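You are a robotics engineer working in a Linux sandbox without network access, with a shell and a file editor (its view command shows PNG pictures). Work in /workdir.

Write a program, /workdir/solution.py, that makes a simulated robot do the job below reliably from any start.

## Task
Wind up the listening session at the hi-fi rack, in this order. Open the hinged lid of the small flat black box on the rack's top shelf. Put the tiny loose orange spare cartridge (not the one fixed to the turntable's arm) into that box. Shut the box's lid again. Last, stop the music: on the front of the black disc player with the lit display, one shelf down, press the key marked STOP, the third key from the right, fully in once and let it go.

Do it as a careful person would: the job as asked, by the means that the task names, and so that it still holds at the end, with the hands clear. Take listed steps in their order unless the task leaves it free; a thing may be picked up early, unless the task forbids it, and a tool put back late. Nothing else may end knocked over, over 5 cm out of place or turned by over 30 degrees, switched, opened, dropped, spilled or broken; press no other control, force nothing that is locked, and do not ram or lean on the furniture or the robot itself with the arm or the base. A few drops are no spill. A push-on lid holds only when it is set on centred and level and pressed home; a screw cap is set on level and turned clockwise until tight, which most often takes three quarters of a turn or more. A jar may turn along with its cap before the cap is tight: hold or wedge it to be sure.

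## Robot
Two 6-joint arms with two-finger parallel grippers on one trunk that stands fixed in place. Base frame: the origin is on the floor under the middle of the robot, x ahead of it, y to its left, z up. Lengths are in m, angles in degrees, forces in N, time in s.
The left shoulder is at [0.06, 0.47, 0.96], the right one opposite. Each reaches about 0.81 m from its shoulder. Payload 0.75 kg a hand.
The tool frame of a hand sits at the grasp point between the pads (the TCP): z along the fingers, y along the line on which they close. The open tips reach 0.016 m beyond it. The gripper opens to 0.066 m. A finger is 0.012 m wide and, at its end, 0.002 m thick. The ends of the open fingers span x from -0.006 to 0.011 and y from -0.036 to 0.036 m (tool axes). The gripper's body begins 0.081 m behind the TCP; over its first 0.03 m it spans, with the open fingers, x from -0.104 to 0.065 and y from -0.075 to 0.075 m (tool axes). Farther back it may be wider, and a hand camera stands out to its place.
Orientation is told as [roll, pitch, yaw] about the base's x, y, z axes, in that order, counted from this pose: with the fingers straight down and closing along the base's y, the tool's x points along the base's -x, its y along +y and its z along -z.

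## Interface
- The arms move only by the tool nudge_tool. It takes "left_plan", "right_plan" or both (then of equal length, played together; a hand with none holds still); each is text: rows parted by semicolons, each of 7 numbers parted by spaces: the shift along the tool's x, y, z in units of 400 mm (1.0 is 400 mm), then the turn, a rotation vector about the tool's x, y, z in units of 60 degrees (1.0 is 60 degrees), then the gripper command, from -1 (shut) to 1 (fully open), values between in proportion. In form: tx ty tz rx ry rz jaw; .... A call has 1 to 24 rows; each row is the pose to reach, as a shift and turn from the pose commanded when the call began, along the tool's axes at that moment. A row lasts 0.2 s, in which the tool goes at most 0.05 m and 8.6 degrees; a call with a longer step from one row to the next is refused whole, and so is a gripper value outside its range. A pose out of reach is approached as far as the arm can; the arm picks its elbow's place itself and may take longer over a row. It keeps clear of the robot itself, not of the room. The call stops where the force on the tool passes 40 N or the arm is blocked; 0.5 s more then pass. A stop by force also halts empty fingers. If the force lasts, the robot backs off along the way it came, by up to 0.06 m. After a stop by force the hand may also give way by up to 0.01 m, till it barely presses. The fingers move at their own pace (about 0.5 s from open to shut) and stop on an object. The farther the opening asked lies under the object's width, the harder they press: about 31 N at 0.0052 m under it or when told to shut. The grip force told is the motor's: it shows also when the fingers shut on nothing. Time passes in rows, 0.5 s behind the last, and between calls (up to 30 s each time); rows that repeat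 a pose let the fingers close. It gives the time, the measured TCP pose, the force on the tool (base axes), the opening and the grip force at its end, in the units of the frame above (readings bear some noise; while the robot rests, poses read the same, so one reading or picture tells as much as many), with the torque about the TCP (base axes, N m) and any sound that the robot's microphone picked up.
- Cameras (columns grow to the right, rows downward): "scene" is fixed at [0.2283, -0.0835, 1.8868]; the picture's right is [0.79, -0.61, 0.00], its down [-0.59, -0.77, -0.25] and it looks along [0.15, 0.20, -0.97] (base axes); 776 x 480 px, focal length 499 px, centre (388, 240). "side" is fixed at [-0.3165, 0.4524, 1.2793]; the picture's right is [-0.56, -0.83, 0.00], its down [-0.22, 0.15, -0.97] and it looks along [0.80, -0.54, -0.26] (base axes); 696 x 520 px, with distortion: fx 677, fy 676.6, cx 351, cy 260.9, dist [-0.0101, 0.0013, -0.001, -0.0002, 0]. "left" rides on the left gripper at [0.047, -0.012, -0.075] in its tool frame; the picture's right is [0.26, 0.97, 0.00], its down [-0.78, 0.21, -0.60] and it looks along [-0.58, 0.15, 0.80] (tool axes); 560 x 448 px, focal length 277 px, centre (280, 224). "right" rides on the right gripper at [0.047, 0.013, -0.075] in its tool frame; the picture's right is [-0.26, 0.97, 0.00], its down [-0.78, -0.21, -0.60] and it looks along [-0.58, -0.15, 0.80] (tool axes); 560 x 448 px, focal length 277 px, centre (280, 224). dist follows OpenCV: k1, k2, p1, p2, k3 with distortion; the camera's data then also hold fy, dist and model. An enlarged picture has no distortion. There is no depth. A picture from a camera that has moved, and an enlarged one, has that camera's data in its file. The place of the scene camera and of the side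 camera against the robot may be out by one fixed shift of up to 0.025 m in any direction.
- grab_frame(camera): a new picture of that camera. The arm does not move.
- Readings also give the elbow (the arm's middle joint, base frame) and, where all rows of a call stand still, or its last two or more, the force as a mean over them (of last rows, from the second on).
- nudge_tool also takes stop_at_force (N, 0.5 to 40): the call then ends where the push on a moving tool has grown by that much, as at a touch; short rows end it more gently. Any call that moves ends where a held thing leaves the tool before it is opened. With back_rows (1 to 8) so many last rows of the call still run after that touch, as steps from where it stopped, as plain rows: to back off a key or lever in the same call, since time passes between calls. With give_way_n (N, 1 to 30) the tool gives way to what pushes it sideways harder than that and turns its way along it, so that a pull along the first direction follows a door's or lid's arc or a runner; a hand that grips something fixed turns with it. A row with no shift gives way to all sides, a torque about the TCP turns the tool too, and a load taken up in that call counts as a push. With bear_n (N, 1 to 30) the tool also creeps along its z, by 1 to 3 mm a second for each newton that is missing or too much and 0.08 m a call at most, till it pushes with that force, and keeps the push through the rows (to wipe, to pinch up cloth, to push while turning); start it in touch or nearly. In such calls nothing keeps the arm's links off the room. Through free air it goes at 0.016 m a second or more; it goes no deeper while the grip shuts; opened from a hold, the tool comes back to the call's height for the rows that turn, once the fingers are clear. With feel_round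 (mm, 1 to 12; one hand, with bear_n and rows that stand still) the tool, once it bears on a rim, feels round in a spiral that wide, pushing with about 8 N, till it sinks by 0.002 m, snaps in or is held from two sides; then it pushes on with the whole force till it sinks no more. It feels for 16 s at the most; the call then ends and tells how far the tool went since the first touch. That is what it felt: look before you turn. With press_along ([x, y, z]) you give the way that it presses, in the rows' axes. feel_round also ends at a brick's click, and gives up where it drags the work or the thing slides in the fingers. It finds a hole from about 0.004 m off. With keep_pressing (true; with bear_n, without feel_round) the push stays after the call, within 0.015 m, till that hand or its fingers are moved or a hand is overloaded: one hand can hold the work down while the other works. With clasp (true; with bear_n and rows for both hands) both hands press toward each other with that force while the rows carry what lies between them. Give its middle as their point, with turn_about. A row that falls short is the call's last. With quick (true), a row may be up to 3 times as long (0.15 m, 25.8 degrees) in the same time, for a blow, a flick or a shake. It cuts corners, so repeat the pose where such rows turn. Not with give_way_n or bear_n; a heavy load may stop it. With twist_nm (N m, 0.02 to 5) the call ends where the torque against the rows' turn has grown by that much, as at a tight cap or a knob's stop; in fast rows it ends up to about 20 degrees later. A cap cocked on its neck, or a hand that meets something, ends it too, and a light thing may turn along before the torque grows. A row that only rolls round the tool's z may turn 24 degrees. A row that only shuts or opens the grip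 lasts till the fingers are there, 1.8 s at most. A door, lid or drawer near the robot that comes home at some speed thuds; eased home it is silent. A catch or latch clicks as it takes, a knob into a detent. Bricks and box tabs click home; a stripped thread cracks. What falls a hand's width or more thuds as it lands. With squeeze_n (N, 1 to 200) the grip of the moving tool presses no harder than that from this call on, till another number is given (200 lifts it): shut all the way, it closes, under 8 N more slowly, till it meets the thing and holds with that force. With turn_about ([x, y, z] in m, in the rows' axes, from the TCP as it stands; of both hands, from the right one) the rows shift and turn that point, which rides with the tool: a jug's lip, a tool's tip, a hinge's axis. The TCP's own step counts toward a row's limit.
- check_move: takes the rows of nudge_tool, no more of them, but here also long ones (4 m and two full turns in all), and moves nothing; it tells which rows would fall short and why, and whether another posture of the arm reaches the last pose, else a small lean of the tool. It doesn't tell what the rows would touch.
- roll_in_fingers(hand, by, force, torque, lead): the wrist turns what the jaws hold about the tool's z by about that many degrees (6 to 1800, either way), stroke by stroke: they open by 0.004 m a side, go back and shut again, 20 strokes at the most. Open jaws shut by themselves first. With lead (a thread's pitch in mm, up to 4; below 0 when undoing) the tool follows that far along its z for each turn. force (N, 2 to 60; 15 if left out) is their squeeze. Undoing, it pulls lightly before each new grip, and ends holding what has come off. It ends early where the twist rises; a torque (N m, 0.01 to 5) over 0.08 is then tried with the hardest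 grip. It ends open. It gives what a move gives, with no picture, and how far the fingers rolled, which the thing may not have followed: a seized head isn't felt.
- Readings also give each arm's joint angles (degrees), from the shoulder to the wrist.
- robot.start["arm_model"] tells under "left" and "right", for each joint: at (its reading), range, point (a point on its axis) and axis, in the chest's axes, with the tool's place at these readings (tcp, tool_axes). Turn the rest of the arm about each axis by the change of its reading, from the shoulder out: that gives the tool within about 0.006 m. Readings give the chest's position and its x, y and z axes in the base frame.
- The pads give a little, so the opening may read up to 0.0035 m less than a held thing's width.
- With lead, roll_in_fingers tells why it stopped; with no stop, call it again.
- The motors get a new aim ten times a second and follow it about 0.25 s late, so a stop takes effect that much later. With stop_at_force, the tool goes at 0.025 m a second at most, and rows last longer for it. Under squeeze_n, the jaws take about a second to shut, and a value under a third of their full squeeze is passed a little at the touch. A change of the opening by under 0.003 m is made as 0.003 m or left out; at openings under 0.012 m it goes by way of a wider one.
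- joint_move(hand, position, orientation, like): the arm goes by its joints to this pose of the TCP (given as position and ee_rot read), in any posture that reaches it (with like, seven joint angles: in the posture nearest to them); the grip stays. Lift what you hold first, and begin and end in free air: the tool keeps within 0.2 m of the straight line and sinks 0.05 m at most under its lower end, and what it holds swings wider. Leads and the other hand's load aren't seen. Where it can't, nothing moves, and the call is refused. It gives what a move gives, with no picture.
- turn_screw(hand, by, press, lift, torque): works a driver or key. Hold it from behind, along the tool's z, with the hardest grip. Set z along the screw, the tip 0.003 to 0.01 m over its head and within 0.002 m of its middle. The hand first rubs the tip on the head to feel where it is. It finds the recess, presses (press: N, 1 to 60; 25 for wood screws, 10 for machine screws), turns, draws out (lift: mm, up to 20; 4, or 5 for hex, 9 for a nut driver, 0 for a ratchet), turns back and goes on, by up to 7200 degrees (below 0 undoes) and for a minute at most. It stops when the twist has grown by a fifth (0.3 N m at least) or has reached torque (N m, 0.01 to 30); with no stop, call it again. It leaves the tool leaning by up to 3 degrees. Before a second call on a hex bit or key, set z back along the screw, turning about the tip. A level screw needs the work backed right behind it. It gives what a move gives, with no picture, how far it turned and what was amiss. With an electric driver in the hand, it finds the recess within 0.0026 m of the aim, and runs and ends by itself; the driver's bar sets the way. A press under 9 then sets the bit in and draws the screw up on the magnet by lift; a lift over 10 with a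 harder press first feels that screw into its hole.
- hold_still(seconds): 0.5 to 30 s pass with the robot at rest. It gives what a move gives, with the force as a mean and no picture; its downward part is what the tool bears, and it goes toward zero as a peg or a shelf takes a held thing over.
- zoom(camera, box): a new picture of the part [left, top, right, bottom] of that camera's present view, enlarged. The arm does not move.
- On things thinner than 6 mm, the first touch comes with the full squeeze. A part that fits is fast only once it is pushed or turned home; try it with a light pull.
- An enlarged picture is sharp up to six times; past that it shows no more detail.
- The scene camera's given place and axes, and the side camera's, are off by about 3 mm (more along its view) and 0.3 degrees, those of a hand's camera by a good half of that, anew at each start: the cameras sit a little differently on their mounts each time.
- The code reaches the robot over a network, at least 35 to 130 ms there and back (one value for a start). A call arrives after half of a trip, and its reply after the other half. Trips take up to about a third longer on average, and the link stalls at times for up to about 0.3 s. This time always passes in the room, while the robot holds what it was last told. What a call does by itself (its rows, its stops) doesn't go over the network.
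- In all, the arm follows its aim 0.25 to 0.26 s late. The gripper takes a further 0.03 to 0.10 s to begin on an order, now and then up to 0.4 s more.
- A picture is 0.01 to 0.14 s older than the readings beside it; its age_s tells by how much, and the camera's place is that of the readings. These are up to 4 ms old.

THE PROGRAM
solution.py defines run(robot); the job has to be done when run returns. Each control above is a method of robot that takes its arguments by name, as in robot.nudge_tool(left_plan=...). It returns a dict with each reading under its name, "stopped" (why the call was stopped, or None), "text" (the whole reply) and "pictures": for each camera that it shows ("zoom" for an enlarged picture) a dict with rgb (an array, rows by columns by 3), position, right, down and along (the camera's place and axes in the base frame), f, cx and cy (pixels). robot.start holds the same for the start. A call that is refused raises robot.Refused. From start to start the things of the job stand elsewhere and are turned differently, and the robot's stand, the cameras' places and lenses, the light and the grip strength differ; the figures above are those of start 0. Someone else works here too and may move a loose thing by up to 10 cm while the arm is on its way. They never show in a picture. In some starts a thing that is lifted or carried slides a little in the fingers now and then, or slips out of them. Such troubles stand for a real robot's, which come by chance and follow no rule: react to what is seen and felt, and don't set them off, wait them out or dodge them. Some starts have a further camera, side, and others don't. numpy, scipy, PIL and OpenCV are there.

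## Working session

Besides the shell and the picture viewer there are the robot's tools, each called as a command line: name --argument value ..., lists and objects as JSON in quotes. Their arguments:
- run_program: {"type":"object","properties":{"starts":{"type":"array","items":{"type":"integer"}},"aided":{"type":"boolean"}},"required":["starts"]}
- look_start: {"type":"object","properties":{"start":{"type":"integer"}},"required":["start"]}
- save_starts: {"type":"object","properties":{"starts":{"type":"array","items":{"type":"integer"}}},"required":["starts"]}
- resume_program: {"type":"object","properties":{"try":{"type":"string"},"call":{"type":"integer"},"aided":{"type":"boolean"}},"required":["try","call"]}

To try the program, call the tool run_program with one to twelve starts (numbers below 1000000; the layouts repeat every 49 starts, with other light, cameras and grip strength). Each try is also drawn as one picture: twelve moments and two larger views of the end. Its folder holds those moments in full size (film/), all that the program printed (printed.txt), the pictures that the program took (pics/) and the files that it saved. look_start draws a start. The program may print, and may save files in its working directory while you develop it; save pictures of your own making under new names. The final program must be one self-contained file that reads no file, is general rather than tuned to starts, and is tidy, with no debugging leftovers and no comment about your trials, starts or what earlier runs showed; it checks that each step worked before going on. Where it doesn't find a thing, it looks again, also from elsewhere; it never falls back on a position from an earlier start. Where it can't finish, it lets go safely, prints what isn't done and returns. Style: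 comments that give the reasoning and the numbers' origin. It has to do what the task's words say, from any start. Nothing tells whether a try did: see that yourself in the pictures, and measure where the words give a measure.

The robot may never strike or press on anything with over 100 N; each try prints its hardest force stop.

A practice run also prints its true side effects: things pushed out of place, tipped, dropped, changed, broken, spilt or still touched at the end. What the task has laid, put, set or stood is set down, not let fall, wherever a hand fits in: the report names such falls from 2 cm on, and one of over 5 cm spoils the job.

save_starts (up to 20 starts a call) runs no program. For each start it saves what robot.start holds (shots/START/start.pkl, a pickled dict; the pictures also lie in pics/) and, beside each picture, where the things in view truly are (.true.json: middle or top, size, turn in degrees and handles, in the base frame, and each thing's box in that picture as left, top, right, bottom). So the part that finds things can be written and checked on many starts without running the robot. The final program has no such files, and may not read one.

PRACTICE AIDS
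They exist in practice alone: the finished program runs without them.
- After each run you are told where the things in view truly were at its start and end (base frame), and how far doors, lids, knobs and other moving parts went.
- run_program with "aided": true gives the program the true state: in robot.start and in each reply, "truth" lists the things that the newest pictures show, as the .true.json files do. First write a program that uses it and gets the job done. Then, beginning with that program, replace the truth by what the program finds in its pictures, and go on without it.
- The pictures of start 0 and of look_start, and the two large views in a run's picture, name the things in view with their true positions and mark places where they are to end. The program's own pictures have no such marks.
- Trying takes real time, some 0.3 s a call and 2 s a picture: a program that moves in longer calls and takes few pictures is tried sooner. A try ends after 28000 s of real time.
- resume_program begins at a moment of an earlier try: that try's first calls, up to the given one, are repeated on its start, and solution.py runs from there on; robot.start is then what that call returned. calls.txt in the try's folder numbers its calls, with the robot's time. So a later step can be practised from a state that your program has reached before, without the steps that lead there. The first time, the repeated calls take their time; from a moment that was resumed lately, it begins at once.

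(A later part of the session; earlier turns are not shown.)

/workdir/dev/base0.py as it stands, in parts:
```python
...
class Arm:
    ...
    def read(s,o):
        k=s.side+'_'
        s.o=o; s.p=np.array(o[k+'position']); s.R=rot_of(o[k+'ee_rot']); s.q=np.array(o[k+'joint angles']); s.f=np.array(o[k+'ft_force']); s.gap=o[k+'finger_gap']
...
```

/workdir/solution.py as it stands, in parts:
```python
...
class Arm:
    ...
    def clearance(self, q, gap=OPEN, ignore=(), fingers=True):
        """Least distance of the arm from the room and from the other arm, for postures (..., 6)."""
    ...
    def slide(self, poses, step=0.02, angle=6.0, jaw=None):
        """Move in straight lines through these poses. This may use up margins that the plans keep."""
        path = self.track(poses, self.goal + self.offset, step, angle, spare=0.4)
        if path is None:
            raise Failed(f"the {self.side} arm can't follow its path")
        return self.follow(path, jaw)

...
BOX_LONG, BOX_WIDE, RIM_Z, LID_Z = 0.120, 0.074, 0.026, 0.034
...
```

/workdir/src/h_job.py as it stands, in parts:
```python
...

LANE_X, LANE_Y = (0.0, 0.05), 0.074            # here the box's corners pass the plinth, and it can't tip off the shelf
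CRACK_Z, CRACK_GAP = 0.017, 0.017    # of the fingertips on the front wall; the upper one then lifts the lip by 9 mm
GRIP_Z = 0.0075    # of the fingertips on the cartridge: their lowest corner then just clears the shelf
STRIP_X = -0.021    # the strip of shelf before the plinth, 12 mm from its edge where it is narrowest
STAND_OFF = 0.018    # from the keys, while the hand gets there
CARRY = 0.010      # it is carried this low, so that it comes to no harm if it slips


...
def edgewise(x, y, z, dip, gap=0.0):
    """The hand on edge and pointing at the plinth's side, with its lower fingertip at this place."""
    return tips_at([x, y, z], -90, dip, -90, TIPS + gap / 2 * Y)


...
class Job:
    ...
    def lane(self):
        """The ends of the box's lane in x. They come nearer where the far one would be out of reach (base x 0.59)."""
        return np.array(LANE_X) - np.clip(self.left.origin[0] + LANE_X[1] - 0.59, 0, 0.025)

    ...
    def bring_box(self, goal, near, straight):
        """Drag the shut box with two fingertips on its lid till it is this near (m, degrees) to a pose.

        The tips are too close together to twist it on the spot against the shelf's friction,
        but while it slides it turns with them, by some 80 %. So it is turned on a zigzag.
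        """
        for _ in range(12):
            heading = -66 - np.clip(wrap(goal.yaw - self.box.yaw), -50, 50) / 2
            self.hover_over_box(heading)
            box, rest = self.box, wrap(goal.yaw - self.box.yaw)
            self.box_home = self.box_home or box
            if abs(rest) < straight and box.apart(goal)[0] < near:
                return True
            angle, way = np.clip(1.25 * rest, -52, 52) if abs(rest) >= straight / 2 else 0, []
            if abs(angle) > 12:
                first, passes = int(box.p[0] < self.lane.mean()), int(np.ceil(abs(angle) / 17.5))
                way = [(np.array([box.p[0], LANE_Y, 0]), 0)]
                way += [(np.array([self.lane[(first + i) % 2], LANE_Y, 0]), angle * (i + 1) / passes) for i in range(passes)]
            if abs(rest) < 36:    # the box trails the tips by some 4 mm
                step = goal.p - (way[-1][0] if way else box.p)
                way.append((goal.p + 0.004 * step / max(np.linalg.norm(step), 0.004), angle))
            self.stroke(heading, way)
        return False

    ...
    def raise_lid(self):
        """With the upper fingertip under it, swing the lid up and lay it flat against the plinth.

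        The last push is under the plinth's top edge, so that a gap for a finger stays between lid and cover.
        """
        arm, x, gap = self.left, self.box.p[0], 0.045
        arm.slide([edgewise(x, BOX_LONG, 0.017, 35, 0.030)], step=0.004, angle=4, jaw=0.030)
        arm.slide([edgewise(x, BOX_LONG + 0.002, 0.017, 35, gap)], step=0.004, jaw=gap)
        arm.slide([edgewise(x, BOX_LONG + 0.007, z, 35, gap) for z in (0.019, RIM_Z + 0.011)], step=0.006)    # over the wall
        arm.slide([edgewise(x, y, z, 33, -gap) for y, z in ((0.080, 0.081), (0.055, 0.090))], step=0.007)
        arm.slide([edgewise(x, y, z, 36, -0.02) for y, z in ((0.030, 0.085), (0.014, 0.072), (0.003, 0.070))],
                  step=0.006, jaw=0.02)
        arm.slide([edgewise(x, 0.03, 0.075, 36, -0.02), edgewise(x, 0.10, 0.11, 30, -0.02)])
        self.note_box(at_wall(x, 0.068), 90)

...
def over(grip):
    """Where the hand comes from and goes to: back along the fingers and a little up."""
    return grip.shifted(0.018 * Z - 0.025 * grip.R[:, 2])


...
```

```bash
cd /workdir && sed -n 400,790p src/h_job.py
```

```text
    def stow_cartridge(self):
        seen = (find_cartridge(view) for view in self.right.views + self.left.views)
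        self.cartridge, arm = next(filter(None, seen), None), self.left
        for _ in range(12):
            if self.cartridge is None:
                self.seek_cartridge(arm)
            plan = self.plan_move(self.cartridge)
            if plan is None:    # seemingly out of reach: see whether it really lies there
                self.cartridge, arm = None, arm.other
                continue
            arm, heading, dip, poses = plan
            if not self.pick(arm, heading, dip):
                continue
            self.carry(arm, poses)
            self.cartridge = Pose(yawed(poses[-1].yaw), poses[-1] @ TIPS)    # the next pick checks on this
            if self.cartridge.p[1] > 0:
                view = self.look_into_box()
                if view and holds_cartridge(view, self.box):
                    return
                self.cartridge = view and find_cartridge(view)
                if not view:
                    self.open_lid()
        raise Failed("the cartridge doesn't get into the box")

    def plan_move(self, cartridge):
        """The next move with the cartridge: the arm, the heading and dip of its grip, and the poses; or None."""
        x, y, _ = cartridge.p
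        planners = [(self.left, self.plan_to_box), (self.right, self.plan_relay)] if x < 0 or y > 0 else []
        if x > -0.016 and y < 0:
            planners += [(arm, plan_pull) for arm in ((self.right, self.left) if y < -0.2 else (self.left, self.right))]
        for arm, planner in planners:
            arm.other.park()
            plan = planner(arm, cartridge)
            if plan:
                return arm, *plan
        return None

    def plan_to_box(self, arm, cartridge):
        """A grip, and the poses that carry the cartridge from there into the box; or None."""
        y = cartridge.p[1]
        low, high = GRIP_Z + CARRY, RIM_Z + 0.02
        inside = self.box.p[:2] + (0.006, 0.012)    # leaves the slanting fingers most room between the walls
        beside = [min(-0.03, self.box.p[0] - 0.08), inside[1] - 0.01]
        for heading, dip, q in grips(arm, cartridge):
            # Only a steeper hand fits into the box. Tilted by under 35 degrees, the cartridge settles flat.
            steep = [(h, d) for d in (62, 55, 68) for h in (-30, -20, -45) if d - dip <= 35]
            free = [(h, d) for h in (15, 0, -15, -30, -45, -60) for d in (27, 36, 45, 55, 65, 72)]
            stations = [(lifted(cartridge), None)]
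            if y < -0.05:
                stations += [((STRIP_X, y + 0.04, low), None), ((-0.023, -0.005, low), free)]
            stations += [((*beside, low + 0.003), free), ((*beside, high), free), ((*inside, high), steep),
                         ((*inside, WALL + 0.009), None)]
            poses = find_way(arm, q, (heading, dip), stations, set())
            if poses:
                return heading, dip, poses
        return None

    def plan_relay(self, arm, cartridge):
        """A grip, and poses that set the cartridge down where the other hand gets it; or None."""
        y = cartridge.p[1]
        for heading, dip, q in grips(arm, cartridge):
            plans = []
            for to in np.arange(-0.04, y + 0.02, -0.025):
                ends = [(h, dip) for h in (0, 15, -15, 30)
                        if next(grips(arm.other, Pose(yawed(h), [STRIP_X, to, 0])), None)]
                stations = [(lifted(cartridge), None), ((STRIP_X, to, GRIP_Z + CARRY), ends),
                            ((STRIP_X, to, GRIP_Z - 0.001), None)]
                poses = find_way(arm, q, (heading, dip), stations, set())
                if poses:
                    plans.append((heading, dip, poses))
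            if plans:
                return plans[len(plans) // 2]    # well within the reach of both
        return None

    def pick(self, arm, heading, dip):
        """Look again from close by, as it may have been moved, and take it; tells whether it is held."""
        expected = self.cartridge
        arm.go(way_to_grip(expected, heading, dip)[0], jaw=OPEN)
        self.cartridge = find_cartridge(arm.look())
        if self.cartridge is None or np.linalg.norm((self.cartridge.p - expected.p)[:2]) > 0.012:
            return False
        way = way_to_grip(self.cartridge, heading, dip)
        if not arm.reaches(way[1:]):
            return False
        arm.slide(way[1:2], step=0.008, jaw=0.05)
        arm.true_up()
        arm.slide(way[2:], step=0.006)
        arm.set_jaw(0)
        if arm.gap > 0.010:    # it is 16 mm wide, and the pads give 3.5 mm
            return True
        arm.set_jaw(0.05)
        arm.slide(way[-2::-1], step=0.008)
        self.cartridge = find_cartridge(arm.look())
        return False

    def carry(self, arm, poses):
        """Carry and set down. The robot ends a move by itself if the thing slips out."""
        stopped = arm.slide(poses[:-1], step=0.012)
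        if not stopped and arm.gap > 0.010:
            arm.true_up()
            arm.slide(poses[-1:], step=0.006)
        self.let_go(arm)

    def let_go(self, arm):
        arm.set_jaw(max(arm.gap + 0.014, 0.03))
        arm.ease()
        arm.slide([over(arm.pose)], step=0.008)

    # ------------------------------------------------------------ the key

    def press_stop(self):
        if self.key_pressed:
            return
        arm, heard = self.right, len(self.right.sounds)
        self.left.park()
        way = self.plan_to_key()
        arm.go(way[0], jaw=0)
        arm.true_up()
        try:
            self.thread(way)
            # Without a click the key wasn't pressed, so another try is no second press.
            if not any(self.press_key(self.seek_key(way[-1]) + miss * Z, way[-1]) for miss in (0, 0.004, -0.004)):
                raise Failed("the STOP key doesn't click")
        finally:
            self.key_pressed = arm.clicked(heard)
            self.back_out(way)

    def thread(self, way):
        """Follow the way in. In a narrow slot, shift it away from whichever side stops the hand."""
        arm, stops, first = self.right, 0, 0
        shift = -0.002    # the robot keeps clear of its own table, but not of the shelf
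        while first < len(way) - 1:
            stopped = arm.slide([pose.shifted(shift * X) for pose in way[first:-1][:3]], step=0.008, angle=4)
            if not stopped:
                first += 3
                continue
            stops += 1
            if stops > 5:
                raise Failed("the hand doesn't get under the shelf")
            shift += 0.0025 if stopped == FELL_SHORT else -0.0025    # of its own table; else it met the shelf
            first = max(nearest(way, arm.pose) - 1, 0)
        arm.slide(way[-1:], step=0.008)

    def back_out(self, way):
        """Where the slot is tight the hand may jam on its way up, so it then rests under the shelf, touching nothing."""
        arm = self.right
        back = way[nearest(way, arm.pose)::-1]
        path = arm.track(back, arm.goal + arm.offset, 0.008, 4, spare=0.2)
        if path is None:
            return
        room = arm.clearance(path, 0)
        roomy = np.argmax(room > 0.009)
        tight = np.flatnonzero(room[roomy:] < 0.008)
        if len(tight):
            arm.follow(path[:roomy + tight[0]])
        elif not arm.follow(path):
            arm.park()

    def press_key(self, key, stand_off):
        """Push the key fully in and let it go; tells whether it clicked."""
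        arm, heard = self.right, len(self.right.sounds)
        for _ in range(4):
            self.line_up(key, stand_off.R)
            strayed = self.push_key(key, stand_off.R)
            self.free_tip(key, stand_off.R)
            if not strayed:
                break
        arm.slide([arm.pose_at(arm.goal + arm.offset).shifted(-0.005 * X), stand_off], step=0.008, angle=4)
        return arm.clicked(heard)

    def line_up(self, key, R):
        """Make short runs at the key, in which the joints lag as they will in the push, till one ends in line."""
        arm, end = self.right, before_key(key, 0.008, R)
        for _ in range(8):
            arm.slide([before_key(key, 0.019, R), end], step=0.004)
            if np.linalg.norm((arm.pose.p - end.p)[1:]) < 0.0015:
                return
            arm.true_up()

    def push_key(self, key, R):
        """Push in short level steps; tells whether that was broken off as the tip strayed from the line.

        From the key's edge, 6 mm off its middle, the tip would slip off before the key is fully in.
        """
        arm, heard = self.right, len(self.right.sounds)
        for depth in np.arange(-0.005, 0.024, 0.003):    # the arm gives 0.5 to 1.5 N a millimetre, the key takes 3 N
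            pose = before_key(key, -depth, R)
            if arm.slide([pose], step=0.004) or arm.force[0] < -30:
                break
            if arm.clicked(heard):    # that is halfway in; under the harder push a flat hand would creep down
                arm.slide([pose.shifted([0.006, 0, 0.004 * R[0, 2] ** 2])], step=0.004)
                break
            if abs((arm.pose.p - pose.p)[2]) > 0.003:
                return True
        return False

    def free_tip(self, key, R):
        """A steep fingertip can catch in the key's face, and a hard pull would shake the player.

        Swinging the hand about the tip lays the finger's root on the panel, which eases the tip out.
        """
        arm, home, side = self.right, (self.right.pose @ TIPS)[0], np.sign(R[0, 1])
        for R in (R, aim(35 * side, 55, 90 * side), aim(45 * side, 55, 90 * side)):
            out = before_key(key, key[0] - home + 0.006, R)
            if arm.reaches([out]):
                arm.slide([out], step=0.004, angle=4)
            if (arm.pose @ TIPS)[0] < home - 0.004:    # twice the key's travel
                return

    def plan_to_key(self):
        """The roomiest way found from free air to just before the key. The hand points square at it if it can."""
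        arm, slants, plans = self.right, [], []
        for angles in product((0, 20), range(25, 62, 3), (-90, 90)):
            q = arm.posture(before_key(STOP_KEY, 0.01, aim(*angles)))
            if q is not None and arm.track([before_key(STOP_KEY, -0.03, aim(*angles))], q) is not None:
                slants.append((min(arm.clearance(q, fingers=False), 0.022) - 1e-4 * (5 * angles[0] + angles[1]), angles))
        for (_, angles), y in product(sorted(slants, reverse=True)[:4], (STOP_KEY[1], -0.30, SHELF_MIDDLE)):
            way = way_under_shelf(arm, y, *angles)
            q = arm.posture(way[0])
            path = None if q is None else arm.track(way, q)
            if path is not None:
                plans.append((np.sort(arm.clearance(path, 0))[:8].mean(), way))
                if plans[-1][0] > 0.014:
                    break
        room, way = max(plans, key=lambda plan: plan[0], default=(-1, None))
        if room < -0.003:
            raise Failed("the STOP key is out of reach")
        return way

    def seek_key(self, stand_off):
        for aside, down in ((0.022, 0.010), (0.032, 0.006), (0.014, 0.014)):    # so that it shows past the fingers
            self.right.slide([stand_off.shifted(-aside * stand_off.R[:, 0] - down * Z)], step=0.008)
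            key = find_stop_key(self.right.look())
            if key is not None:
                return key
        raise Failed("the STOP key isn't seen")


def nearest(poses, pose):
    return int(np.argmin([other.apart(pose)[0] for other in poses]))


def before_key(key, distance, R):
    """The hand on edge with axes R, and the upper of its shut fingertips, which leads, this far before a key."""
    return with_point_at(key - distance * X, R, TIPS + 0.001 * np.sign(R[0, 1]) * Y)


def way_under_shelf(arm, y, heading, dip, roll):
    """Poses that take the hand from free air through the slot between the robot's table and the top shelf to the key.

    The slot can be narrower than the rails are long, so they go through one end at a time. This is the
    roomiest way on a grid of the hand's x, z and dip, in the plane at this y.
    """
    goal = before_key(STOP_KEY, STAND_OFF, aim(heading, dip, roll))
    pitch, rails, dips = 0.002, np.array([0, 0, -0.095]), np.arange(dip - 9, 116, 3)
    xs, zs = np.arange(-0.40, 0.12, pitch), np.arange(-0.34, 0.34, pitch)
    plane = np.stack(np.meshgrid(xs, [y], zs, indexing="ij"), -1)[:, 0]
    distance, room = np.float32(room_distance(plane + arm.origin, arm.origin)), []
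    for angle in dips:
        outline = np.zeros((141, 141), np.uint8)
        for part in HAND_PARTS + [SHUT_FINGERS]:
            side_view = ((part - rails) @ aim(heading, angle, roll).T)[:, [2, 0]]
            cv2.polylines(outline, [cv2.convexHull(np.int32(np.round(side_view / pitch + 70)))], True, 1)
        room.append(cv2.erode(distance, outline)[70:-70, 70:-70])
    cost = (np.clip(room, -0.005, 0.03) + 0.006) ** -2
    nodes = np.arange(cost.size).reshape(cost.shape)
    a, b = (np.concatenate([np.delete(nodes, end, axis).ravel() for axis in range(3)]) for end in (0, -1))
    graph = coo_matrix((cost.flat[a] + cost.flat[b], (a, b)), shape=(cost.size, cost.size))
    goal_at_y = goal.shifted((y - STOP_KEY[1]) * Y)
    x, y, z = goal_at_y @ rails
    end = nodes[3, np.abs(xs[70:] - x).argmin(), np.abs(zs[70:] - z).argmin()]
    total, before = dijkstra(graph, directed=False, indices=end, return_predecessors=True)
    path = [min(nodes[:, :, -1].ravel(), key=total.__getitem__)]
    while path[-1] != end:
        path.append(before[path[-1]])
    i, j, k = np.unravel_index(np.pad(path, 3, "edge"), cost.shape)
    steps = [np.convolve(values, np.ones(7) / 7, "valid")[::4] for values in (dips[i], xs[70 + j], zs[70 + k])]
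    way = [with_point_at([x, y, z], aim(heading, angle, roll), rails) for angle, x, z in zip(*steps)]
    return way + [goal_at_y, goal]


def over(grip):
    """Where the hand comes from and goes to: back along the fingers and a little up."""
    return grip.shifted(0.018 * Z - 0.025 * grip.R[:, 2])


def way_to_grip(cartridge, heading, dip):
    """Poses from a close look at the cartridge down to a grip on it. Under the plinth, the way is level."""
    x, y, _ = cartridge.p
    level = max(x + 0.012, 0) if y < 0 else 0
    front = [x - level, y - level * np.tan(np.radians(heading)), GRIP_Z]
    before = tips_at(front, heading, dip)
    look = over(tips_at(front, heading, max(dip, 36)))    # any flatter, the camera is too low to tell the distance
    return [look, before.toward(over(before), 0.5), before, tips_at([x, y, GRIP_Z], heading, dip)]


def lifted(cartridge):
    """Where the fingertips go first with it: a little up, and out from under the plinth if it lies there."""
    x, y, _ = cartridge.p
    return min(x, -0.018) if y < 0.02 else x, y, GRIP_Z + CARRY


def passable(arm, q, poses, gap, room=0.004):
    """Postures from q through these poses, if nothing but the shelf under the fingers comes near; else None."""
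    path = arm.track(poses, q)
    if path is None or arm.clearance(path, gap, ["shelf"]).min() < room:
        return None
    return path if arm.clearance(path, fingers=False).min() > 0.007 else None


def grips(arm, cartridge, dips=(20, 27, 36, 45, 52), room=0.004):
    """Ways to take the cartridge, best first: heading, dip and the posture on it.

    Steeper than some 50 degrees the back of the hand meets the cover. The closing fingers
    turn the cartridge straight, so they need not be quite square to it.
    """
    square = (cartridge.yaw + 45) % 90 - 45
    options = [(abs(miss) + 0.7 * abs(dip - 45) + 0.1 * abs(side + miss), side + miss, dip)
               for side in (square - 90, square, square + 90) for miss in range(-24, 25, 8)
               for dip in dips if abs(side + miss) < 55]
    for _, heading, dip in sorted(options):
        way = way_to_grip(cartridge, heading, dip)[::-1]
        q = arm.posture(way[0])
        if q is not None and passable(arm, q, way, 0.05, room) is not None:
            yield heading, dip, q


def plan_pull(arm, cartridge):
    """A flat grip, and poses that draw the cartridge out from under the plinth; or None.

    The tapering fingers get some 20 mm under it. Aimed further, they just come to rest against its edge.
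    """
    out = [[STRIP_X, cartridge.p[1], z] for z in (GRIP_Z + 0.001, GRIP_Z - 0.001)]
    for room in (0.004, 0.001, -0.002, -0.005, -0.008):
        for heading, dip, q in grips(arm, cartridge, (12, 20, 27, 36), room):
            poses = [tips_at(place, heading, dip) for place in out]
            if passable(arm, q, poses, 0.03, room) is not None:
                return heading, dip, poses
    return None


def find_way(arm, q, angles, stations, dead_ends):
    """Poses through stations (a place of the fingertips, and its choice of heading and dip), or None.

    The hand turns as little as it can. A station without a choice keeps the angles.
    """
    if not stations:
        return []
    place, choices = stations[0]
    for choice in sorted([angles] if choices is None else choices, key=lambda c: np.hypot(*np.subtract(c, angles))):
        pose = tips_at(place, *choice)
        if (len(stations), choice) in dead_ends or arm.posture(pose, q) is None:
            continue
        path = passable(arm, q, [pose], 0.03)
        if path is not None:
            rest = find_way(arm, path[-1], choice, stations[1:], dead_ends)
            if rest is not None:
                return [pose] + rest
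            dead_ends.add((len(stations), choice))
    return None


def holds_cartridge(view, box):
    """Whether something orange lies between the box's walls, under its rim."""
    places = [box.inv() @ view.on_plane(blob.mean(0), WALL + CARTRIDGE[2] / 2) for blob in orange_blobs(view)]
    return any(abs(x) < BOX_LONG / 2 - WALL and abs(y) < BOX_WIDE / 2 - WALL for x, y, _ in places)


def run(robot):
    job = Job(robot)
    steps = [("look round", job.look_round), ("open the lid", job.open_lid),
             ("put the cartridge into the box", job.stow_cartridge),
             ("shut the lid and put the box back", job.shut_lid), ("press STOP", job.press_stop)]
    for i, (_, step) in enumerate(steps):
        try:
            job.attempt(step)
        except (Failed, robot.Refused) as trouble:
            job.give_up()
            print(f"Stopped, as {trouble}. Not done: {'; '.join(name for name, _ in steps[i:])}.")
            return
    print("Done.")
```

```bash
cd /workdir && python3 - <<'PY'
import re
p='src/h_job.py'; s=open(p).read()
def rep(a,b):
    global s
    assert s.count(a)==1,(a,s.count(a))
    s=s.replace(a,b)
rep('''                way += [(np.array([self.lane[(first + i) % 2], LANE_Y, 0]), angle * (i + 1) / passes) for i in range(passes)]
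''','''                way += [(np.array([self.lane[(first + i) % 2], LANE_Y, 0]), angle * (i + 1) / passes)
                        for i in range(passes)]
''')
rep('''        arm.slide([edgewise(x, BOX_LONG + 0.007, z, 35, gap) for z in (0.019, RIM_Z + 0.011)], step=0.006)    # over the wall
''','''        over_wall = [edgewise(x, BOX_LONG + 0.007, z, 35, gap) for z in (0.019, RIM_Z + 0.011)]
        arm.slide(over_wall, step=0.006)
''')
rep('''        """Where the slot is tight the hand may jam on its way up, so it then rests under the shelf, touching nothing."""
''','''        """In a tight slot the hand may jam on its way up, so it then rests under the shelf, touching nothing."""
''')
rep('''                slants.append((min(arm.clearance(q, fingers=False), 0.022) - 1e-4 * (5 * angles[0] + angles[1]), angles))
''','''                skew = 1e-4 * (5 * angles[0] + angles[1])
                slants.append((min(arm.clearance(q, fingers=False), 0.022) - skew, angles))
''')
rep('''LANE_X, LANE_Y = (0.0, 0.05), 0.074            # here the box's corners pass the plinth, and it can't tip off the shelf
CRACK_Z, CRACK_GAP = 0.017, 0.017    # of the fingertips on the front wall; the upper one then lifts the lip by 9 mm
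GRIP_Z = 0.0075    # of the fingertips on the cartridge: their lowest corner then just clears the shelf
STRIP_X = -0.021    # the strip of shelf before the plinth, 12 mm from its edge where it is narrowest
STAND_OFF = 0.018    # from the keys, while the hand gets there
CARRY = 0.010      # it is carried this low, so that it comes to no harm if it slips
''','''LANE_X, LANE_Y = (0.0, 0.05), 0.074    # here the box's corners pass the plinth, and it can't tip off the shelf
CRACK_Z, CRACK_GAP = 0.017, 0.017      # of the fingertips on the front wall; the upper one then lifts the lip by 9 mm
GRIP_Z = 0.0075      # of the fingertips on the cartridge: their lowest corner then just clears the shelf
CARRY = 0.010        # it is carried only this much higher, so that it comes to no harm if it slips
STRIP_X = -0.021     # the strip of shelf before the plinth, 12 mm from its edge where it is narrowest
STAND_OFF = 0.018    # from the keys, while the hand gets there
''')
open(p,'w').write(s)
p='src/a_core.py'; s=open(p).read()
s='''"""Wind up the listening session: open the box, put the spare cartridge in, shut it, press STOP.

1. Both hand cameras look the rack over. That gives its place and the errors of the joints' readings.
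2. The left hand drags the box round till its hinge is at the turntable's plinth, and opens the lid there.
3. The cartridge is carried low along the shelf into the box; from the far end the right hand passes it on.
4. The left hand shuts the lid till the catch clicks, and drags the box back to where it stood.
5. The right hand goes under the top shelf, reads the word STOP on its key, and presses it once.

Lengths are in m and angles in degrees, but for joint angles, which are in radians.
"""
'''+s
open(p,'w').write(s)
PY
awk 'length>120{print FILENAME": "FNR": "length}' src/*.py; cat dev/full.py; ./mk.sh dev/full.py; python3 -m py_compile solution.py && echo ok; python3 -m pyflakes <(cat src/*.py) 2>&1 | head
```

```text
_run=run
def _wrap(name):
    f=getattr(Job,name)
    def g(J,*a,**k):
        t=_time.process_time(); log('>>',name,*[round(x,3) for x in a if isinstance(x,(int,float))]); r=f(J,*a,**k)
        log('<<',name,r if isinstance(r,(bool,np.bool_,float,np.ndarray)) else '','box',J.box and (J.box.p*1000).round(),J.box and round(J.box.yaw),'lid',J.lid,'cart',J.cartridge and ((J.cartridge.p*1000).round(),round(J.cartridge.yaw)),'cpu %.1f'%(_time.process_time()-t)); return r
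    setattr(Job,name,g)
for _n in 'open_lid crack_lid get_under_lid lower_lid press_key seek_key raise_lid look_into_box shut_lid press_lid put_box_back seek_cartridge stow_cartridge pick carry press_stop hover_over_box plan_relay plan_move seek_box withdraw give_up'.split(): _wrap(_n)
_fi=Failed.__init__
Failed.__init__=lambda e,*a:(log("FAILED",*a,_who()),_fi(e,*a))[1]
def run(robot):
    begin(robot)
    try: _run(robot)
    finally: dump()
ok
python3.13: No module named pyflakes
```

run_program --starts '[74,75,76,77,78,103,116,119,114,98]' --aided true

```text
start 74: the program ran to its end; ended at 348 s after 171 calls; force stops 0; side effects: none; picture: runs/076_start74/film.png
truly, at the start (base frame, m): stylus box lid middle [0.529, 0.195, 0.916], turned to -0.0 degrees (shut 0.0, open 105.0); spare cartridge middle [0.504, -0.124, 0.893], turned 179.0 degrees; stylus box middle [0.53, 0.195, 0.899], turned -90.0 degrees; disc player stop key middle [0.548, -0.208, 0.701], slid to -0.0 (shut 0.0, open 0.002); brass weight middle [0.565, 0.086, 0.986], turned -90.0 degrees; black turntable speed key middle [0.565, -0.221, 0.98], slid to -0.0 (shut 0.0, open 0.002); black turntable start key middle [0.565, -0.261, 0.98], slid to -0.0 (shut 0.0, open 0.002)
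truly, at the end (base frame, m): stylus box lid middle [0.53, 0.195, 0.916], turned to -0.0 degrees (shut 0.0, open 105.0); spare cartridge middle [0.521, 0.204, 0.899], turned -113.0 degrees; stylus box middle [0.531, 0.195, 0.899], turned -93.0 degrees; disc player stop key middle [0.548, -0.208, 0.701], slid to -0.0 (shut 0.0, open 0.002); black turntable start key middle [0.565, -0.261, 0.98], slid to -0.0 (shut 0.0, open 0.002)
truly, parts that move: stylus box lid turns from 0 (shut) to 105 (open) degrees: -0 at the start, -0 to 90 on the way, -0 at the end; disc player stop key slides from 0 (shut) to 2 (open) mm: -0 at the start, -0 to 2 on the way, -0 at the end; black turntable speed key slides from 0 (shut) to 2 (open) mm: -0 at the start, -0 to -0 on the way, -0 at the end; black turntable start key slides from 0 (shut) to 2 (open) mm: -0 at the start, -0 to -0 on the way, -0 at the end; turntable lid turns from 0 (shut) to 75 (open) degrees: -0 at the start, -0 to -0 on the way, -0 at the end; black turntable platter turns from 0 (shut) to 360 (open) degrees: -0 at the start, -0 to -0 on the way, 0 at the end; disc tray slides from 0 (shut) to 150 (open) mm: 0 at the start, 0 to 0 on the way, 0 at the end; disc player open key slides from 0 (shut) to 2 (open) mm: -0 at the start, -0 to -0 on the way, -0 at the end
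Done.

start 75: the program ran to its end; ended at 394 s after 183 calls; force stops 0; side effects: none; picture: runs/076_start75/film.png
truly, at the start (base frame, m): stylus box lid middle [0.429, 0.295, 0.916], turned to -0.0 degrees (shut 0.0, open 105.0); spare cartridge middle [0.403, -0.116, 0.893], turned 164.0 degrees; stylus box middle [0.43, 0.295, 0.899], turned -90.0 degrees; disc player stop key middle [0.448, -0.108, 0.701], slid to -0.0 (shut 0.0, open 0.002); brass weight middle [0.465, 0.186, 0.986], turned -90.0 degrees; fir cone middle [0.501, -0.728, 0.967], turned -96.0 degrees; black turntable start key middle [0.465, -0.161, 0.98], slid to -0.0 (shut 0.0, open 0.002); black turntable speed key middle [0.465, -0.121, 0.98], slid to -0.0 (shut 0.0, open 0.002); record middle [0.64, 0.054, 0.995], turned -90.0 degrees; black turntable platter middle [0.64, 0.054, 0.981], turned to -0.0 degrees (shut 0.0, open 360.0); turntable lid middle [0.621, 0.004, 1.028], turned to -0.0 degrees (shut 0.0, open 75.0); fir cone middle [0.49, 0.085, 0.791], turned -86.0 degrees
truly, at the end (base frame, m): stylus box lid middle [0.518, 0.289, 0.916], turned to -0.0 degrees (shut 0.0, open 105.0); spare cartridge middle [0.505, 0.295, 0.899], turned -108.0 degrees; stylus box middle [0.519, 0.289, 0.899], turned -88.0 degrees; disc player stop key middle [0.448, -0.108, 0.701], slid to -0.0 (shut 0.0, open 0.002); fir cone middle [0.501, -0.728, 0.967], turned -96.0 degrees; brass weight middle [0.465, 0.186, 0.986], turned -90.0 degrees; black turntable start key middle [0.465, -0.161, 0.98], slid to -0.0 (shut 0.0, open 0.002)
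truly, parts that move: stylus box lid turns from 0 (shut) to 105 (open) degrees: -0 at the start, -0 to 90 on the way, -0 at the end; disc player stop key slides from 0 (shut) to 2 (open) mm: -0 at the start, -0 to 2 on the way, -0 at the end; black turntable start key slides from 0 (shut) to 2 (open) mm: -0 at the start, -0 to -0 on the way, -0 at the end; black turntable speed key slides from 0 (shut) to 2 (open) mm: -0 at the start, -0 to -0 on the way, -0 at the end; black turntable platter turns from 0 (shut) to 360 (open) degrees: -0 at the start, -0 to -0 on the way, 0 at the end; turntable lid turns from 0 (shut) to 75 (open) degrees: -0 at the start, -0 to -0 on the way, -0 at the end; disc tray slides from 0 (shut) to 150 (open) mm: 0 at the start, 0 to 0 on the way, 0 at the end; disc player power key slides from 0 (shut) to 2 (open) mm: -0 at the start, -0 to -0 on the way, -0 at the end
Done.

start 76: the program ran to its end; ended at 402 s after 208 calls; force stops 10, the hardest at 40 N; side effects: none; picture: runs/076_start76/film.png
truly, at the start (base frame, m): stylus box lid middle [0.533, 0.257, 0.916], turned to -0.0 degrees (shut 0.0, open 105.0); spare cartridge middle [0.507, -0.08, 0.893], turned -90.0 degrees; stylus box middle [0.532, 0.257, 0.899], turned 101.0 degrees; disc player stop key middle [0.548, -0.158, 0.701], slid to -0.0 (shut 0.0, open 0.002); brass weight middle [0.565, 0.136, 0.986], turned -90.0 degrees; black turntable start key middle [0.565, -0.211, 0.98], slid to -0.0 (shut 0.0, open 0.002); black turntable speed key middle [0.565, -0.171, 0.98], slid to -0.0 (shut 0.0, open 0.002)
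truly, at the end (base frame, m): stylus box lid middle [0.531, 0.264, 0.916], turned to -0.0 degrees (shut 0.0, open 105.0); spare cartridge middle [0.548, 0.268, 0.9], turned 135.0 degrees; stylus box middle [0.53, 0.263, 0.899], turned 106.0 degrees; disc player stop key middle [0.548, -0.158, 0.701], slid to -0.0 (shut 0.0, open 0.002)
truly, parts that move: stylus box lid turns from 0 (shut) to 105 (open) degrees: -0 at the start, -0 to 95.8 on the way, -0 at the end; disc player stop key slides from 0 (shut) to 2 (open) mm: -0 at the start, -0 to 2 on the way, -0 at the end; black turntable start key slides from 0 (shut) to 2 (open) mm: -0 at the start, -0 to -0 on the way, -0 at the end; black turntable speed key slides from 0 (shut) to 2 (open) mm: -0 at the start, -0 to -0 on the way, -0 at the end; black turntable platter turns from 0 (shut) to 360 (open) degrees: -0 at the start, -0 to -0 on the way, 0 at the end; turntable lid turns from 0 (shut) to 75 (open) degrees: -0 at the start, -0 to -0 on the way, -0 at the end; disc player open key slides from 0 (shut) to 2 (open) mm: -0 at the start, -0 to -0 on the way, -0 at the end; disc tray slides from 0 (shut) to 150 (open) mm: 0 at the start, 0 to 0 on the way, 0 at the end
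Done.

start 77: the program ran to its end; ended at 368 s after 175 calls; force stops 0; side effects: none; picture: runs/076_start77/film.png
truly, at the start (base frame, m): stylus box lid middle [0.469, 0.201, 0.916], turned to -0.0 degrees (shut 0.0, open 105.0); spare cartridge middle [0.457, -0.13, 0.893], turned -90.0 degrees; stylus box middle [0.47, 0.201, 0.899], turned -91.0 degrees; disc player stop key middle [0.498, -0.208, 0.701], slid to -0.0 (shut 0.0, open 0.002); brass weight middle [0.515, 0.086, 0.986], turned -90.0 degrees; black turntable start key middle [0.515, -0.261, 0.98], slid to -0.0 (shut 0.0, open 0.002); black turntable speed key middle [0.515, -0.221, 0.98], slid to -0.0 (shut 0.0, open 0.002)
truly, at the end (base frame, m): stylus box lid middle [0.471, 0.201, 0.916], turned to -0.0 degrees (shut 0.0, open 105.0); spare cartridge middle [0.458, 0.199, 0.899], turned -19.0 degrees; stylus box middle [0.472, 0.201, 0.899], turned -90.0 degrees; disc player stop key middle [0.498, -0.208, 0.701], slid to -0.0 (shut 0.0, open 0.002); black turntable start key middle [0.515, -0.261, 0.98], slid to -0.0 (shut 0.0, open 0.002); black turntable speed key middle [0.515, -0.221, 0.98], slid to -0.0 (shut 0.0, open 0.002)
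truly, parts that move: stylus box lid turns from 0 (shut) to 105 (open) degrees: -0 at the start, -0 to 90 on the way, -0 at the end; disc player stop key slides from 0 (shut) to 2 (open) mm: -0 at the start, -0 to 2 on the way, -0 at the end; black turntable start key slides from 0 (shut) to 2 (open) mm: -0 at the start, -0 to -0 on the way, -0 at the end; black turntable speed key slides from 0 (shut) to 2 (open) mm: -0 at the start, -0 to -0 on the way, -0 at the end; turntable lid turns from 0 (shut) to 75 (open) degrees: -0 at the start, -0 to -0 on the way, -0 at the end; black turntable platter turns from 0 (shut) to 360 (open) degrees: -0 at the start, -0 to -0 on the way, 0 at the end; disc player open key slides from 0 (shut) to 2 (open) mm: -0 at the start, -0 to -0 on the way, -0 at the end; disc tray slides from 0 (shut) to 150 (open) mm: 0 at the start, 0 to 0 on the way, 0 at the end
Done.

start 78: the program ran to its end; ended at 404 s after 196 calls; force stops 0; side effects: none; picture: runs/076_start78/film.png
truly, at the start (base frame, m): stylus box lid middle [0.529, 0.195, 0.916], turned to -0.0 degrees (shut 0.0, open 105.0); spare cartridge middle [0.5, -0.23, 0.893], turned -12.0 degrees; stylus box middle [0.53, 0.195, 0.899], turned -90.0 degrees; disc player stop key middle [0.548, -0.208, 0.701], slid to -0.0 (shut 0.0, open 0.002); brass weight middle [0.565, 0.086, 0.986], turned -90.0 degrees; black turntable speed key middle [0.565, -0.221, 0.98], slid to -0.0 (shut 0.0, open 0.002); black turntable start key middle [0.565, -0.261, 0.98], slid to -0.0 (shut 0.0, open 0.002)
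truly, at the end (base frame, m): stylus box lid middle [0.533, 0.191, 0.916], turned to -0.0 degrees (shut 0.0, open 105.0); spare cartridge middle [0.518, 0.198, 0.899], turned 68.0 degrees; stylus box middle [0.534, 0.191, 0.899], turned -87.0 degrees; disc player stop key middle [0.548, -0.208, 0.701], slid to -0.0 (shut 0.0, open 0.002); black turntable start key middle [0.565, -0.261, 0.98], slid to -0.0 (shut 0.0, open 0.002)
truly, parts that move: stylus box lid turns from 0 (shut) to 105 (open) degrees: -0 at the start, -0 to 90 on the way, -0 at the end; disc player stop key slides from 0 (shut) to 2 (open) mm: -0 at the start, -0 to 2 on the way, -0 at the end; black turntable speed key slides from 0 (shut) to 2 (open) mm: -0 at the start, -0 to -0 on the way, -0 at the end; black turntable start key slides from 0 (shut) to 2 (open) mm: -0 at the start, -0 to -0 on the way, -0 at the end; black turntable platter turns from 0 (shut) to 360 (open) degrees: -0 at the start, -0 to -0 on the way, 0 at the end; turntable lid turns from 0 (shut) to 75 (open) degrees: -0 at the start, -0 to -0 on the way, -0 at the end; disc tray slides from 0 (shut) to 150 (open) mm: 0 at the start, 0 to 0 on the way, 0 at the end; disc player open key slides from 0 (shut) to 2 (open) mm: -0 at the start, -0 to -0 on the way, -0 at the end
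Done.

start 103: the program ran to its end; ended at 370 s after 172 calls; force stops 0; side effects: none; picture: runs/076_start103/film.png
truly, at the start (base frame, m): stylus box lid middle [0.388, 0.315, 0.916], turned to -0.0 degrees (shut 0.0, open 105.0); spare cartridge middle [0.307, -0.03, 0.893], turned -90.0 degrees; stylus box middle [0.389, 0.315, 0.899], turned -83.0 degrees; disc player stop key middle [0.348, -0.108, 0.701], slid to -0.0 (shut 0.0, open 0.002); brass weight middle [0.365, 0.186, 0.986], turned -90.0 degrees; fir cone middle [0.401, -0.728, 0.967], turned -96.0 degrees; black turntable start key middle [0.365, -0.161, 0.98], slid to -0.0 (shut 0.0, open 0.002); black turntable speed key middle [0.365, -0.121, 0.98], slid to -0.0 (shut 0.0, open 0.002); fir cone middle [0.349, -0.855, 0.965], turned 76.0 degrees; black turntable cue lever middle [0.582, -0.176, 0.985], turned to -0.0 degrees (shut 0.0, open 50.0)
truly, at the end (base frame, m): stylus box lid middle [0.397, 0.31, 0.916], turned to -0.0 degrees (shut 0.0, open 105.0); spare cartridge middle [0.384, 0.319, 0.899], turned -10.0 degrees; stylus box middle [0.398, 0.311, 0.899], turned -81.0 degrees; disc player stop key middle [0.348, -0.108, 0.701], slid to -0.0 (shut 0.0, open 0.002); disc player open key middle [0.348, 0.02, 0.701], slid to -0.0 (shut 0.0, open 0.002); disc player play key middle [0.348, -0.03, 0.701], slid to -0.0 (shut 0.0, open 0.002); disc player pause key middle [0.348, -0.07, 0.701], slid to -0.0 (shut 0.0, open 0.002); fir cone middle [0.39, 0.085, 0.791], turned -86.0 degrees; disc player back key middle [0.348, -0.148, 0.701], slid to -0.0 (shut 0.0, open 0.002); disc tray middle [0.441, 0.125, 0.726], slid to 0.0 (shut 0.0, open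 0.15); disc player power key middle [0.348, 0.185, 0.675], slid to -0.0 (shut 0.0, open 0.002); disc player next key middle [0.348, -0.184, 0.701], slid to -0.0 (shut 0.0, open 0.002); disc player middle [0.525, 0.0, 0.698], turned -90.0 degrees; red ornament middle [0.35, -0.249, 0.649], turned -90.0 degrees; black turntable speed key middle [0.365, -0.121, 0.98], slid to -0.0 (shut 0.0, open 0.002); black turntable middle [0.527, 0.004, 0.952], turned -90.0 degrees
truly, parts that move: stylus box lid turns from 0 (shut) to 105 (open) degrees: -0 at the start, -0 to 90.1 on the way, -0 at the end; disc player stop key slides from 0 (shut) to 2 (open) mm: -0 at the start, -0 to 2 on the way, -0 at the end; black turntable start key slides from 0 (shut) to 2 (open) mm: -0 at the start, -0 to -0 on the way, -0 at the end; black turntable speed key slides from 0 (shut) to 2 (open) mm: -0 at the start, -0 to -0 on the way, -0 at the end; black turntable cue lever turns from 0 (shut) to 50 (open) degrees: -0 at the start, -0 to -0 on the way, -0 at the end; turntable lid turns from 0 (shut) to 75 (open) degrees: -0 at the start, -0 to -0 on the way, -0 at the end; black turntable platter turns from 0 (shut) to 360 (open) degrees: -0 at the start, -0 to -0 on the way, 0 at the end; disc tray slides from 0 (shut) to 150 (open) mm: 0 at the start, 0 to 0 on the way, 0 at the end
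Done.

start 116: the program ran to its end; ended at 367 s after 174 calls; force stops 0; side effects: none; picture: runs/076_start116/film.png
truly, at the start (base frame, m): stylus box lid middle [0.329, 0.195, 0.916], turned to -0.0 degrees (shut 0.0, open 105.0); spare cartridge middle [0.304, -0.178, 0.893], turned -159.0 degrees; stylus box middle [0.33, 0.195, 0.899], turned -90.0 degrees; disc player stop key middle [0.348, -0.208, 0.701], slid to -0.0 (shut 0.0, open 0.002); brass weight middle [0.365, 0.086, 0.986], turned -90.0 degrees; black turntable start key middle [0.365, -0.261, 0.98], slid to -0.0 (shut 0.0, open 0.002); black turntable speed key middle [0.365, -0.221, 0.98], slid to -0.0 (shut 0.0, open 0.002); record middle [0.54, -0.046, 0.995], turned -90.0 degrees; black turntable platter middle [0.54, -0.046, 0.981], turned to -0.0 degrees (shut 0.0, open 360.0); turntable lid middle [0.521, -0.096, 1.028], turned to -0.0 degrees (shut 0.0, open 75.0); black turntable cue lever middle [0.582, -0.276, 0.985], turned to -0.0 degrees (shut 0.0, open 50.0); fir cone middle [0.401, -0.828, 0.967], turned -96.0 degrees; black turntable middle [0.527, -0.096, 0.952], turned -90.0 degrees; black turntable arm tube middle [0.636, -0.246, 1.022], turned to -0.1 degrees (shut 0.0, open 14.0); black turntable tonearm middle [0.643, -0.246, 1.016], turned to -0.0 degrees (shut 0.0, open 51.0)
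truly, at the end (base frame, m): stylus box lid middle [0.331, 0.192, 0.916], turned to -0.0 degrees (shut 0.0, open 105.0); spare cartridge middle [0.319, 0.199, 0.899], turned -17.0 degrees; stylus box middle [0.332, 0.192, 0.899], turned -88.0 degrees; disc player stop key middle [0.348, -0.208, 0.701], slid to -0.0 (shut 0.0, open 0.002); disc player open key middle [0.348, -0.08, 0.701], slid to -0.0 (shut 0.0, open 0.002); disc player play key middle [0.348, -0.13, 0.701], slid to -0.0 (shut 0.0, open 0.002); disc player pause key middle [0.348, -0.17, 0.701], slid to -0.0 (shut 0.0, open 0.002); fir cone middle [0.39, -0.015, 0.791], turned -86.0 degrees; fir cone middle [0.4, -0.19, 0.789], turned -88.0 degrees; disc player back key middle [0.348, -0.248, 0.701], slid to -0.0 (shut 0.0, open 0.002); disc tray middle [0.441, 0.025, 0.726], slid to 0.0 (shut 0.0, open 0.15); disc player next key middle [0.348, -0.284, 0.701], slid to -0.0 (shut 0.0, open 0.002); disc player middle [0.525, -0.1, 0.698], turned -90.0 degrees; red ornament middle [0.35, -0.349, 0.649], turned -90.0 degrees; black turntable speed key middle [0.365, -0.221, 0.98], slid to -0.0 (shut 0.0, open 0.002); black turntable middle [0.527, -0.096, 0.952], turned -90.0 degrees
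truly, parts that move: stylus box lid turns from 0 (shut) to 105 (open) degrees: -0 at the start, -0 to 90 on the way, -0 at the end; disc player stop key slides from 0 (shut) to 2 (open) mm: -0 at the start, -0 to 2 on the way, -0 at the end; black turntable start key slides from 0 (shut) to 2 (open) mm: -0 at the start, -0 to -0 on the way, -0 at the end; black turntable speed key slides from 0 (shut) to 2 (open) mm: -0 at the start, -0 to -0 on the way, -0 at the end; black turntable platter turns from 0 (shut) to 360 (open) degrees: -0 at the start, -0 to -0 on the way, 0 at the end; turntable lid turns from 0 (shut) to 75 (open) degrees: -0 at the start, -0 to -0 on the way, -0 at the end; black turntable cue lever turns from 0 (shut) to 50 (open) degrees: -0 at the start, -0 to -0 on the way, -0 at the end; black turntable arm tube turns from 0 (shut) to 14 (open) degrees: -0.1 at the start, -0.1 to -0.1 on the way, -0.1 at the end
Done.

start 119: the program ran to its end; ended at 404 s after 184 calls; force stops 0; side effects: none; picture: runs/076_start119/film.png
truly, at the start (base frame, m): stylus box lid middle [0.329, 0.195, 0.916], turned to -0.0 degrees (shut 0.0, open 105.0); spare cartridge middle [0.304, -0.172, 0.893], turned -166.0 degrees; stylus box middle [0.33, 0.195, 0.899], turned -90.0 degrees; disc player stop key middle [0.348, -0.208, 0.701], slid to -0.0 (shut 0.0, open 0.002); brass weight middle [0.365, 0.086, 0.986], turned -90.0 degrees; black turntable start key middle [0.365, -0.261, 0.98], slid to -0.0 (shut 0.0, open 0.002); black turntable speed key middle [0.365, -0.221, 0.98], slid to -0.0 (shut 0.0, open 0.002); record middle [0.54, -0.046, 0.995], turned -90.0 degrees; black turntable platter middle [0.54, -0.046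, 0.981], turned to -0.0 degrees (shut 0.0, open 360.0); turntable lid middle [0.521, -0.096, 1.028], turned to -0.0 degrees (shut 0.0, open 75.0); black turntable cue lever middle [0.582, -0.276, 0.985], turned to -0.0 degrees (shut 0.0, open 50.0); black turntable middle [0.527, -0.096, 0.952], turned -90.0 degrees; fir cone middle [0.401, -0.828, 0.967], turned -96.0 degrees; black turntable arm tube middle [0.636, -0.246, 1.022], turned to -0.1 degrees (shut 0.0, open 14.0); black turntable tonearm middle [0.643, -0.246, 1.016], turned to -0.0 degrees (shut 0.0, open 51.0)
truly, at the end (base frame, m): stylus box lid middle [0.332, 0.192, 0.916], turned to -0.0 degrees (shut 0.0, open 105.0); spare cartridge middle [0.32, 0.198, 0.899], turned -106.0 degrees; stylus box middle [0.333, 0.192, 0.899], turned -87.0 degrees; disc player stop key middle [0.348, -0.208, 0.701], slid to -0.0 (shut 0.0, open 0.002); disc player open key middle [0.348, -0.08, 0.701], slid to -0.0 (shut 0.0, open 0.002); disc player play key middle [0.348, -0.13, 0.701], slid to -0.0 (shut 0.0, open 0.002); disc player pause key middle [0.348, -0.17, 0.701], slid to -0.0 (shut 0.0, open 0.002); fir cone middle [0.39, -0.015, 0.791], turned -86.0 degrees; disc player back key middle [0.348, -0.248, 0.701], slid to -0.0 (shut 0.0, open 0.002); disc tray middle [0.441, 0.025, 0.726], slid to 0.0 (shut 0.0, open 0.15); disc player next key middle [0.348, -0.284, 0.701], slid to -0.0 (shut 0.0, open 0.002); disc player power key middle [0.348, 0.085, 0.675], slid to -0.0 (shut 0.0, open 0.002); disc player middle [0.525, -0.1, 0.698], turned -90.0 degrees; red ornament middle [0.35, -0.349, 0.649], turned -90.0 degrees; black turntable speed key middle [0.365, -0.221, 0.98], slid to -0.0 (shut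 0.0, open 0.002); black turntable middle [0.527, -0.096, 0.952], turned -90.0 degrees
truly, parts that move: stylus box lid turns from 0 (shut) to 105 (open) degrees: -0 at the start, -0 to 90 on the way, -0 at the end; disc player stop key slides from 0 (shut) to 2 (open) mm: -0 at the start, -0 to 2 on the way, -0 at the end; black turntable start key slides from 0 (shut) to 2 (open) mm: -0 at the start, -0 to -0 on the way, -0 at the end; black turntable speed key slides from 0 (shut) to 2 (open) mm: -0 at the start, -0 to -0 on the way, -0 at the end; black turntable platter turns from 0 (shut) to 360 (open) degrees: -0 at the start, -0 to -0 on the way, 0 at the end; turntable lid turns from 0 (shut) to 75 (open) degrees: -0 at the start, -0 to -0 on the way, -0 at the end; black turntable cue lever turns from 0 (shut) to 50 (open) degrees: -0 at the start, -0 to -0 on the way, -0 at the end; black turntable arm tube turns from 0 (shut) to 14 (open) degrees: -0.1 at the start, -0.1 to -0.1 on the way, -0.1 at the end
Done.

start 114: the program ran to its end; ended at 351 s after 181 calls; force stops 0; side effects: none; picture: runs/076_start114/film.png
truly, at the start (base frame, m): stylus box lid middle [0.529, 0.295, 0.916], turned to -0.0 degrees (shut 0.0, open 105.0); spare cartridge middle [0.501, 0.048, 0.893], turned 1.0 degrees; stylus box middle [0.53, 0.295, 0.899], turned -90.0 degrees; disc player stop key middle [0.548, -0.108, 0.701], slid to -0.0 (shut 0.0, open 0.002); brass weight middle [0.565, 0.186, 0.986], turned -90.0 degrees; fir cone middle [0.601, -0.728, 0.967], turned -96.0 degrees; black turntable start key middle [0.565, -0.161, 0.98], slid to -0.0 (shut 0.0, open 0.002)
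truly, at the end (base frame, m): stylus box lid middle [0.527, 0.296, 0.916], turned to -0.0 degrees (shut 0.0, open 105.0); spare cartridge middle [0.514, 0.302, 0.899], turned 69.0 degrees; stylus box middle [0.528, 0.296, 0.899], turned -92.0 degrees; disc player stop key middle [0.548, -0.108, 0.701], slid to -0.0 (shut 0.0, open 0.002)
truly, parts that move: stylus box lid turns from 0 (shut) to 105 (open) degrees: -0 at the start, -0 to 90 on the way, -0 at the end; disc player stop key slides from 0 (shut) to 2 (open) mm: -0 at the start, -0 to 2 on the way, -0 at the end; black turntable start key slides from 0 (shut) to 2 (open) mm: -0 at the start, -0 to -0 on the way, -0 at the end; turntable lid turns from 0 (shut) to 75 (open) degrees: -0 at the start, -0 to -0 on the way, -0 at the end; black turntable platter turns from 0 (shut) to 360 (open) degrees: -0 at the start, -0 to -0 on the way, -0 at the end; black turntable speed key slides from 0 (shut) to 2 (open) mm: -0 at the start, -0 to -0 on the way, -0 at the end; disc tray slides from 0 (shut) to 150 (open) mm: 0 at the start, 0 to 0 on the way, 0 at the end; disc player open key slides from 0 (shut) to 2 (open) mm: -0 at the start, -0 to -0 on the way, -0 at the end
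Done.

start 98: the program ran to its end; ended at 393 s after 191 calls; force stops 0; side effects: none; picture: runs/076_start98/film.png
truly, at the start (base frame, m): stylus box lid middle [0.475, 0.267, 0.916], turned to -0.0 degrees (shut 0.0, open 105.0); spare cartridge middle [0.453, -0.126, 0.893], turned -163.0 degrees; stylus box middle [0.476, 0.267, 0.899], turned -90.0 degrees; disc player stop key middle [0.498, -0.158, 0.701], slid to -0.0 (shut 0.0, open 0.002); brass weight middle [0.515, 0.136, 0.986], turned -90.0 degrees; black turntable speed key middle [0.515, -0.171, 0.98], slid to -0.0 (shut 0.0, open 0.002); black turntable start key middle [0.515, -0.211, 0.98], slid to -0.0 (shut 0.0, open 0.002); turntable lid middle [0.671, -0.046, 1.028], turned to -0.0 degrees (shut 0.0, open 75.0); record middle [0.69, 0.004, 0.995], turned -90.0 degrees; black turntable platter middle [0.69, 0.004, 0.981], turned to -0.0 degrees (shut 0.0, open 360.0); fir cone middle [0.55, -0.14, 0.789], turned -88.0 degrees; black turntable middle [0.677, -0.046, 0.952], turned -90.0 degrees; fir cone middle [0.54, 0.035, 0.791], turned -86.0 degrees
truly, at the end (base frame, m): stylus box lid middle [0.478, 0.264, 0.916], turned to -0.0 degrees (shut 0.0, open 105.0); spare cartridge middle [0.464, 0.271, 0.899], turned -109.0 degrees; stylus box middle [0.479, 0.264, 0.899], turned -89.0 degrees; disc player stop key middle [0.498, -0.158, 0.701], slid to -0.0 (shut 0.0, open 0.002); black turntable start key middle [0.515, -0.211, 0.98], slid to -0.0 (shut 0.0, open 0.002)
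truly, parts that move: stylus box lid turns from 0 (shut) to 105 (open) degrees: -0 at the start, -0 to 90 on the way, -0 at the end; disc player stop key slides from 0 (shut) to 2 (open) mm: -0 at the start, -0 to 2 on the way, -0 at the end; black turntable speed key slides from 0 (shut) to 2 (open) mm: -0 at the start, -0 to -0 on the way, -0 at the end; black turntable start key slides from 0 (shut) to 2 (open) mm: -0 at the start, -0 to -0 on the way, -0 at the end; turntable lid turns from 0 (shut) to 75 (open) degrees: -0 at the start, -0 to -0 on the way, -0 at the end; black turntable platter turns from 0 (shut) to 360 (open) degrees: -0 at the start, -0 to -0 on the way, 0 at the end; disc tray slides from 0 (shut) to 150 (open) mm: 0 at the start, 0 to 0 on the way, 0 at the end; disc player open key slides from 0 (shut) to 2 (open) mm: -0 at the start, -0 to -0 on the way, -0 at the end
Done.
```

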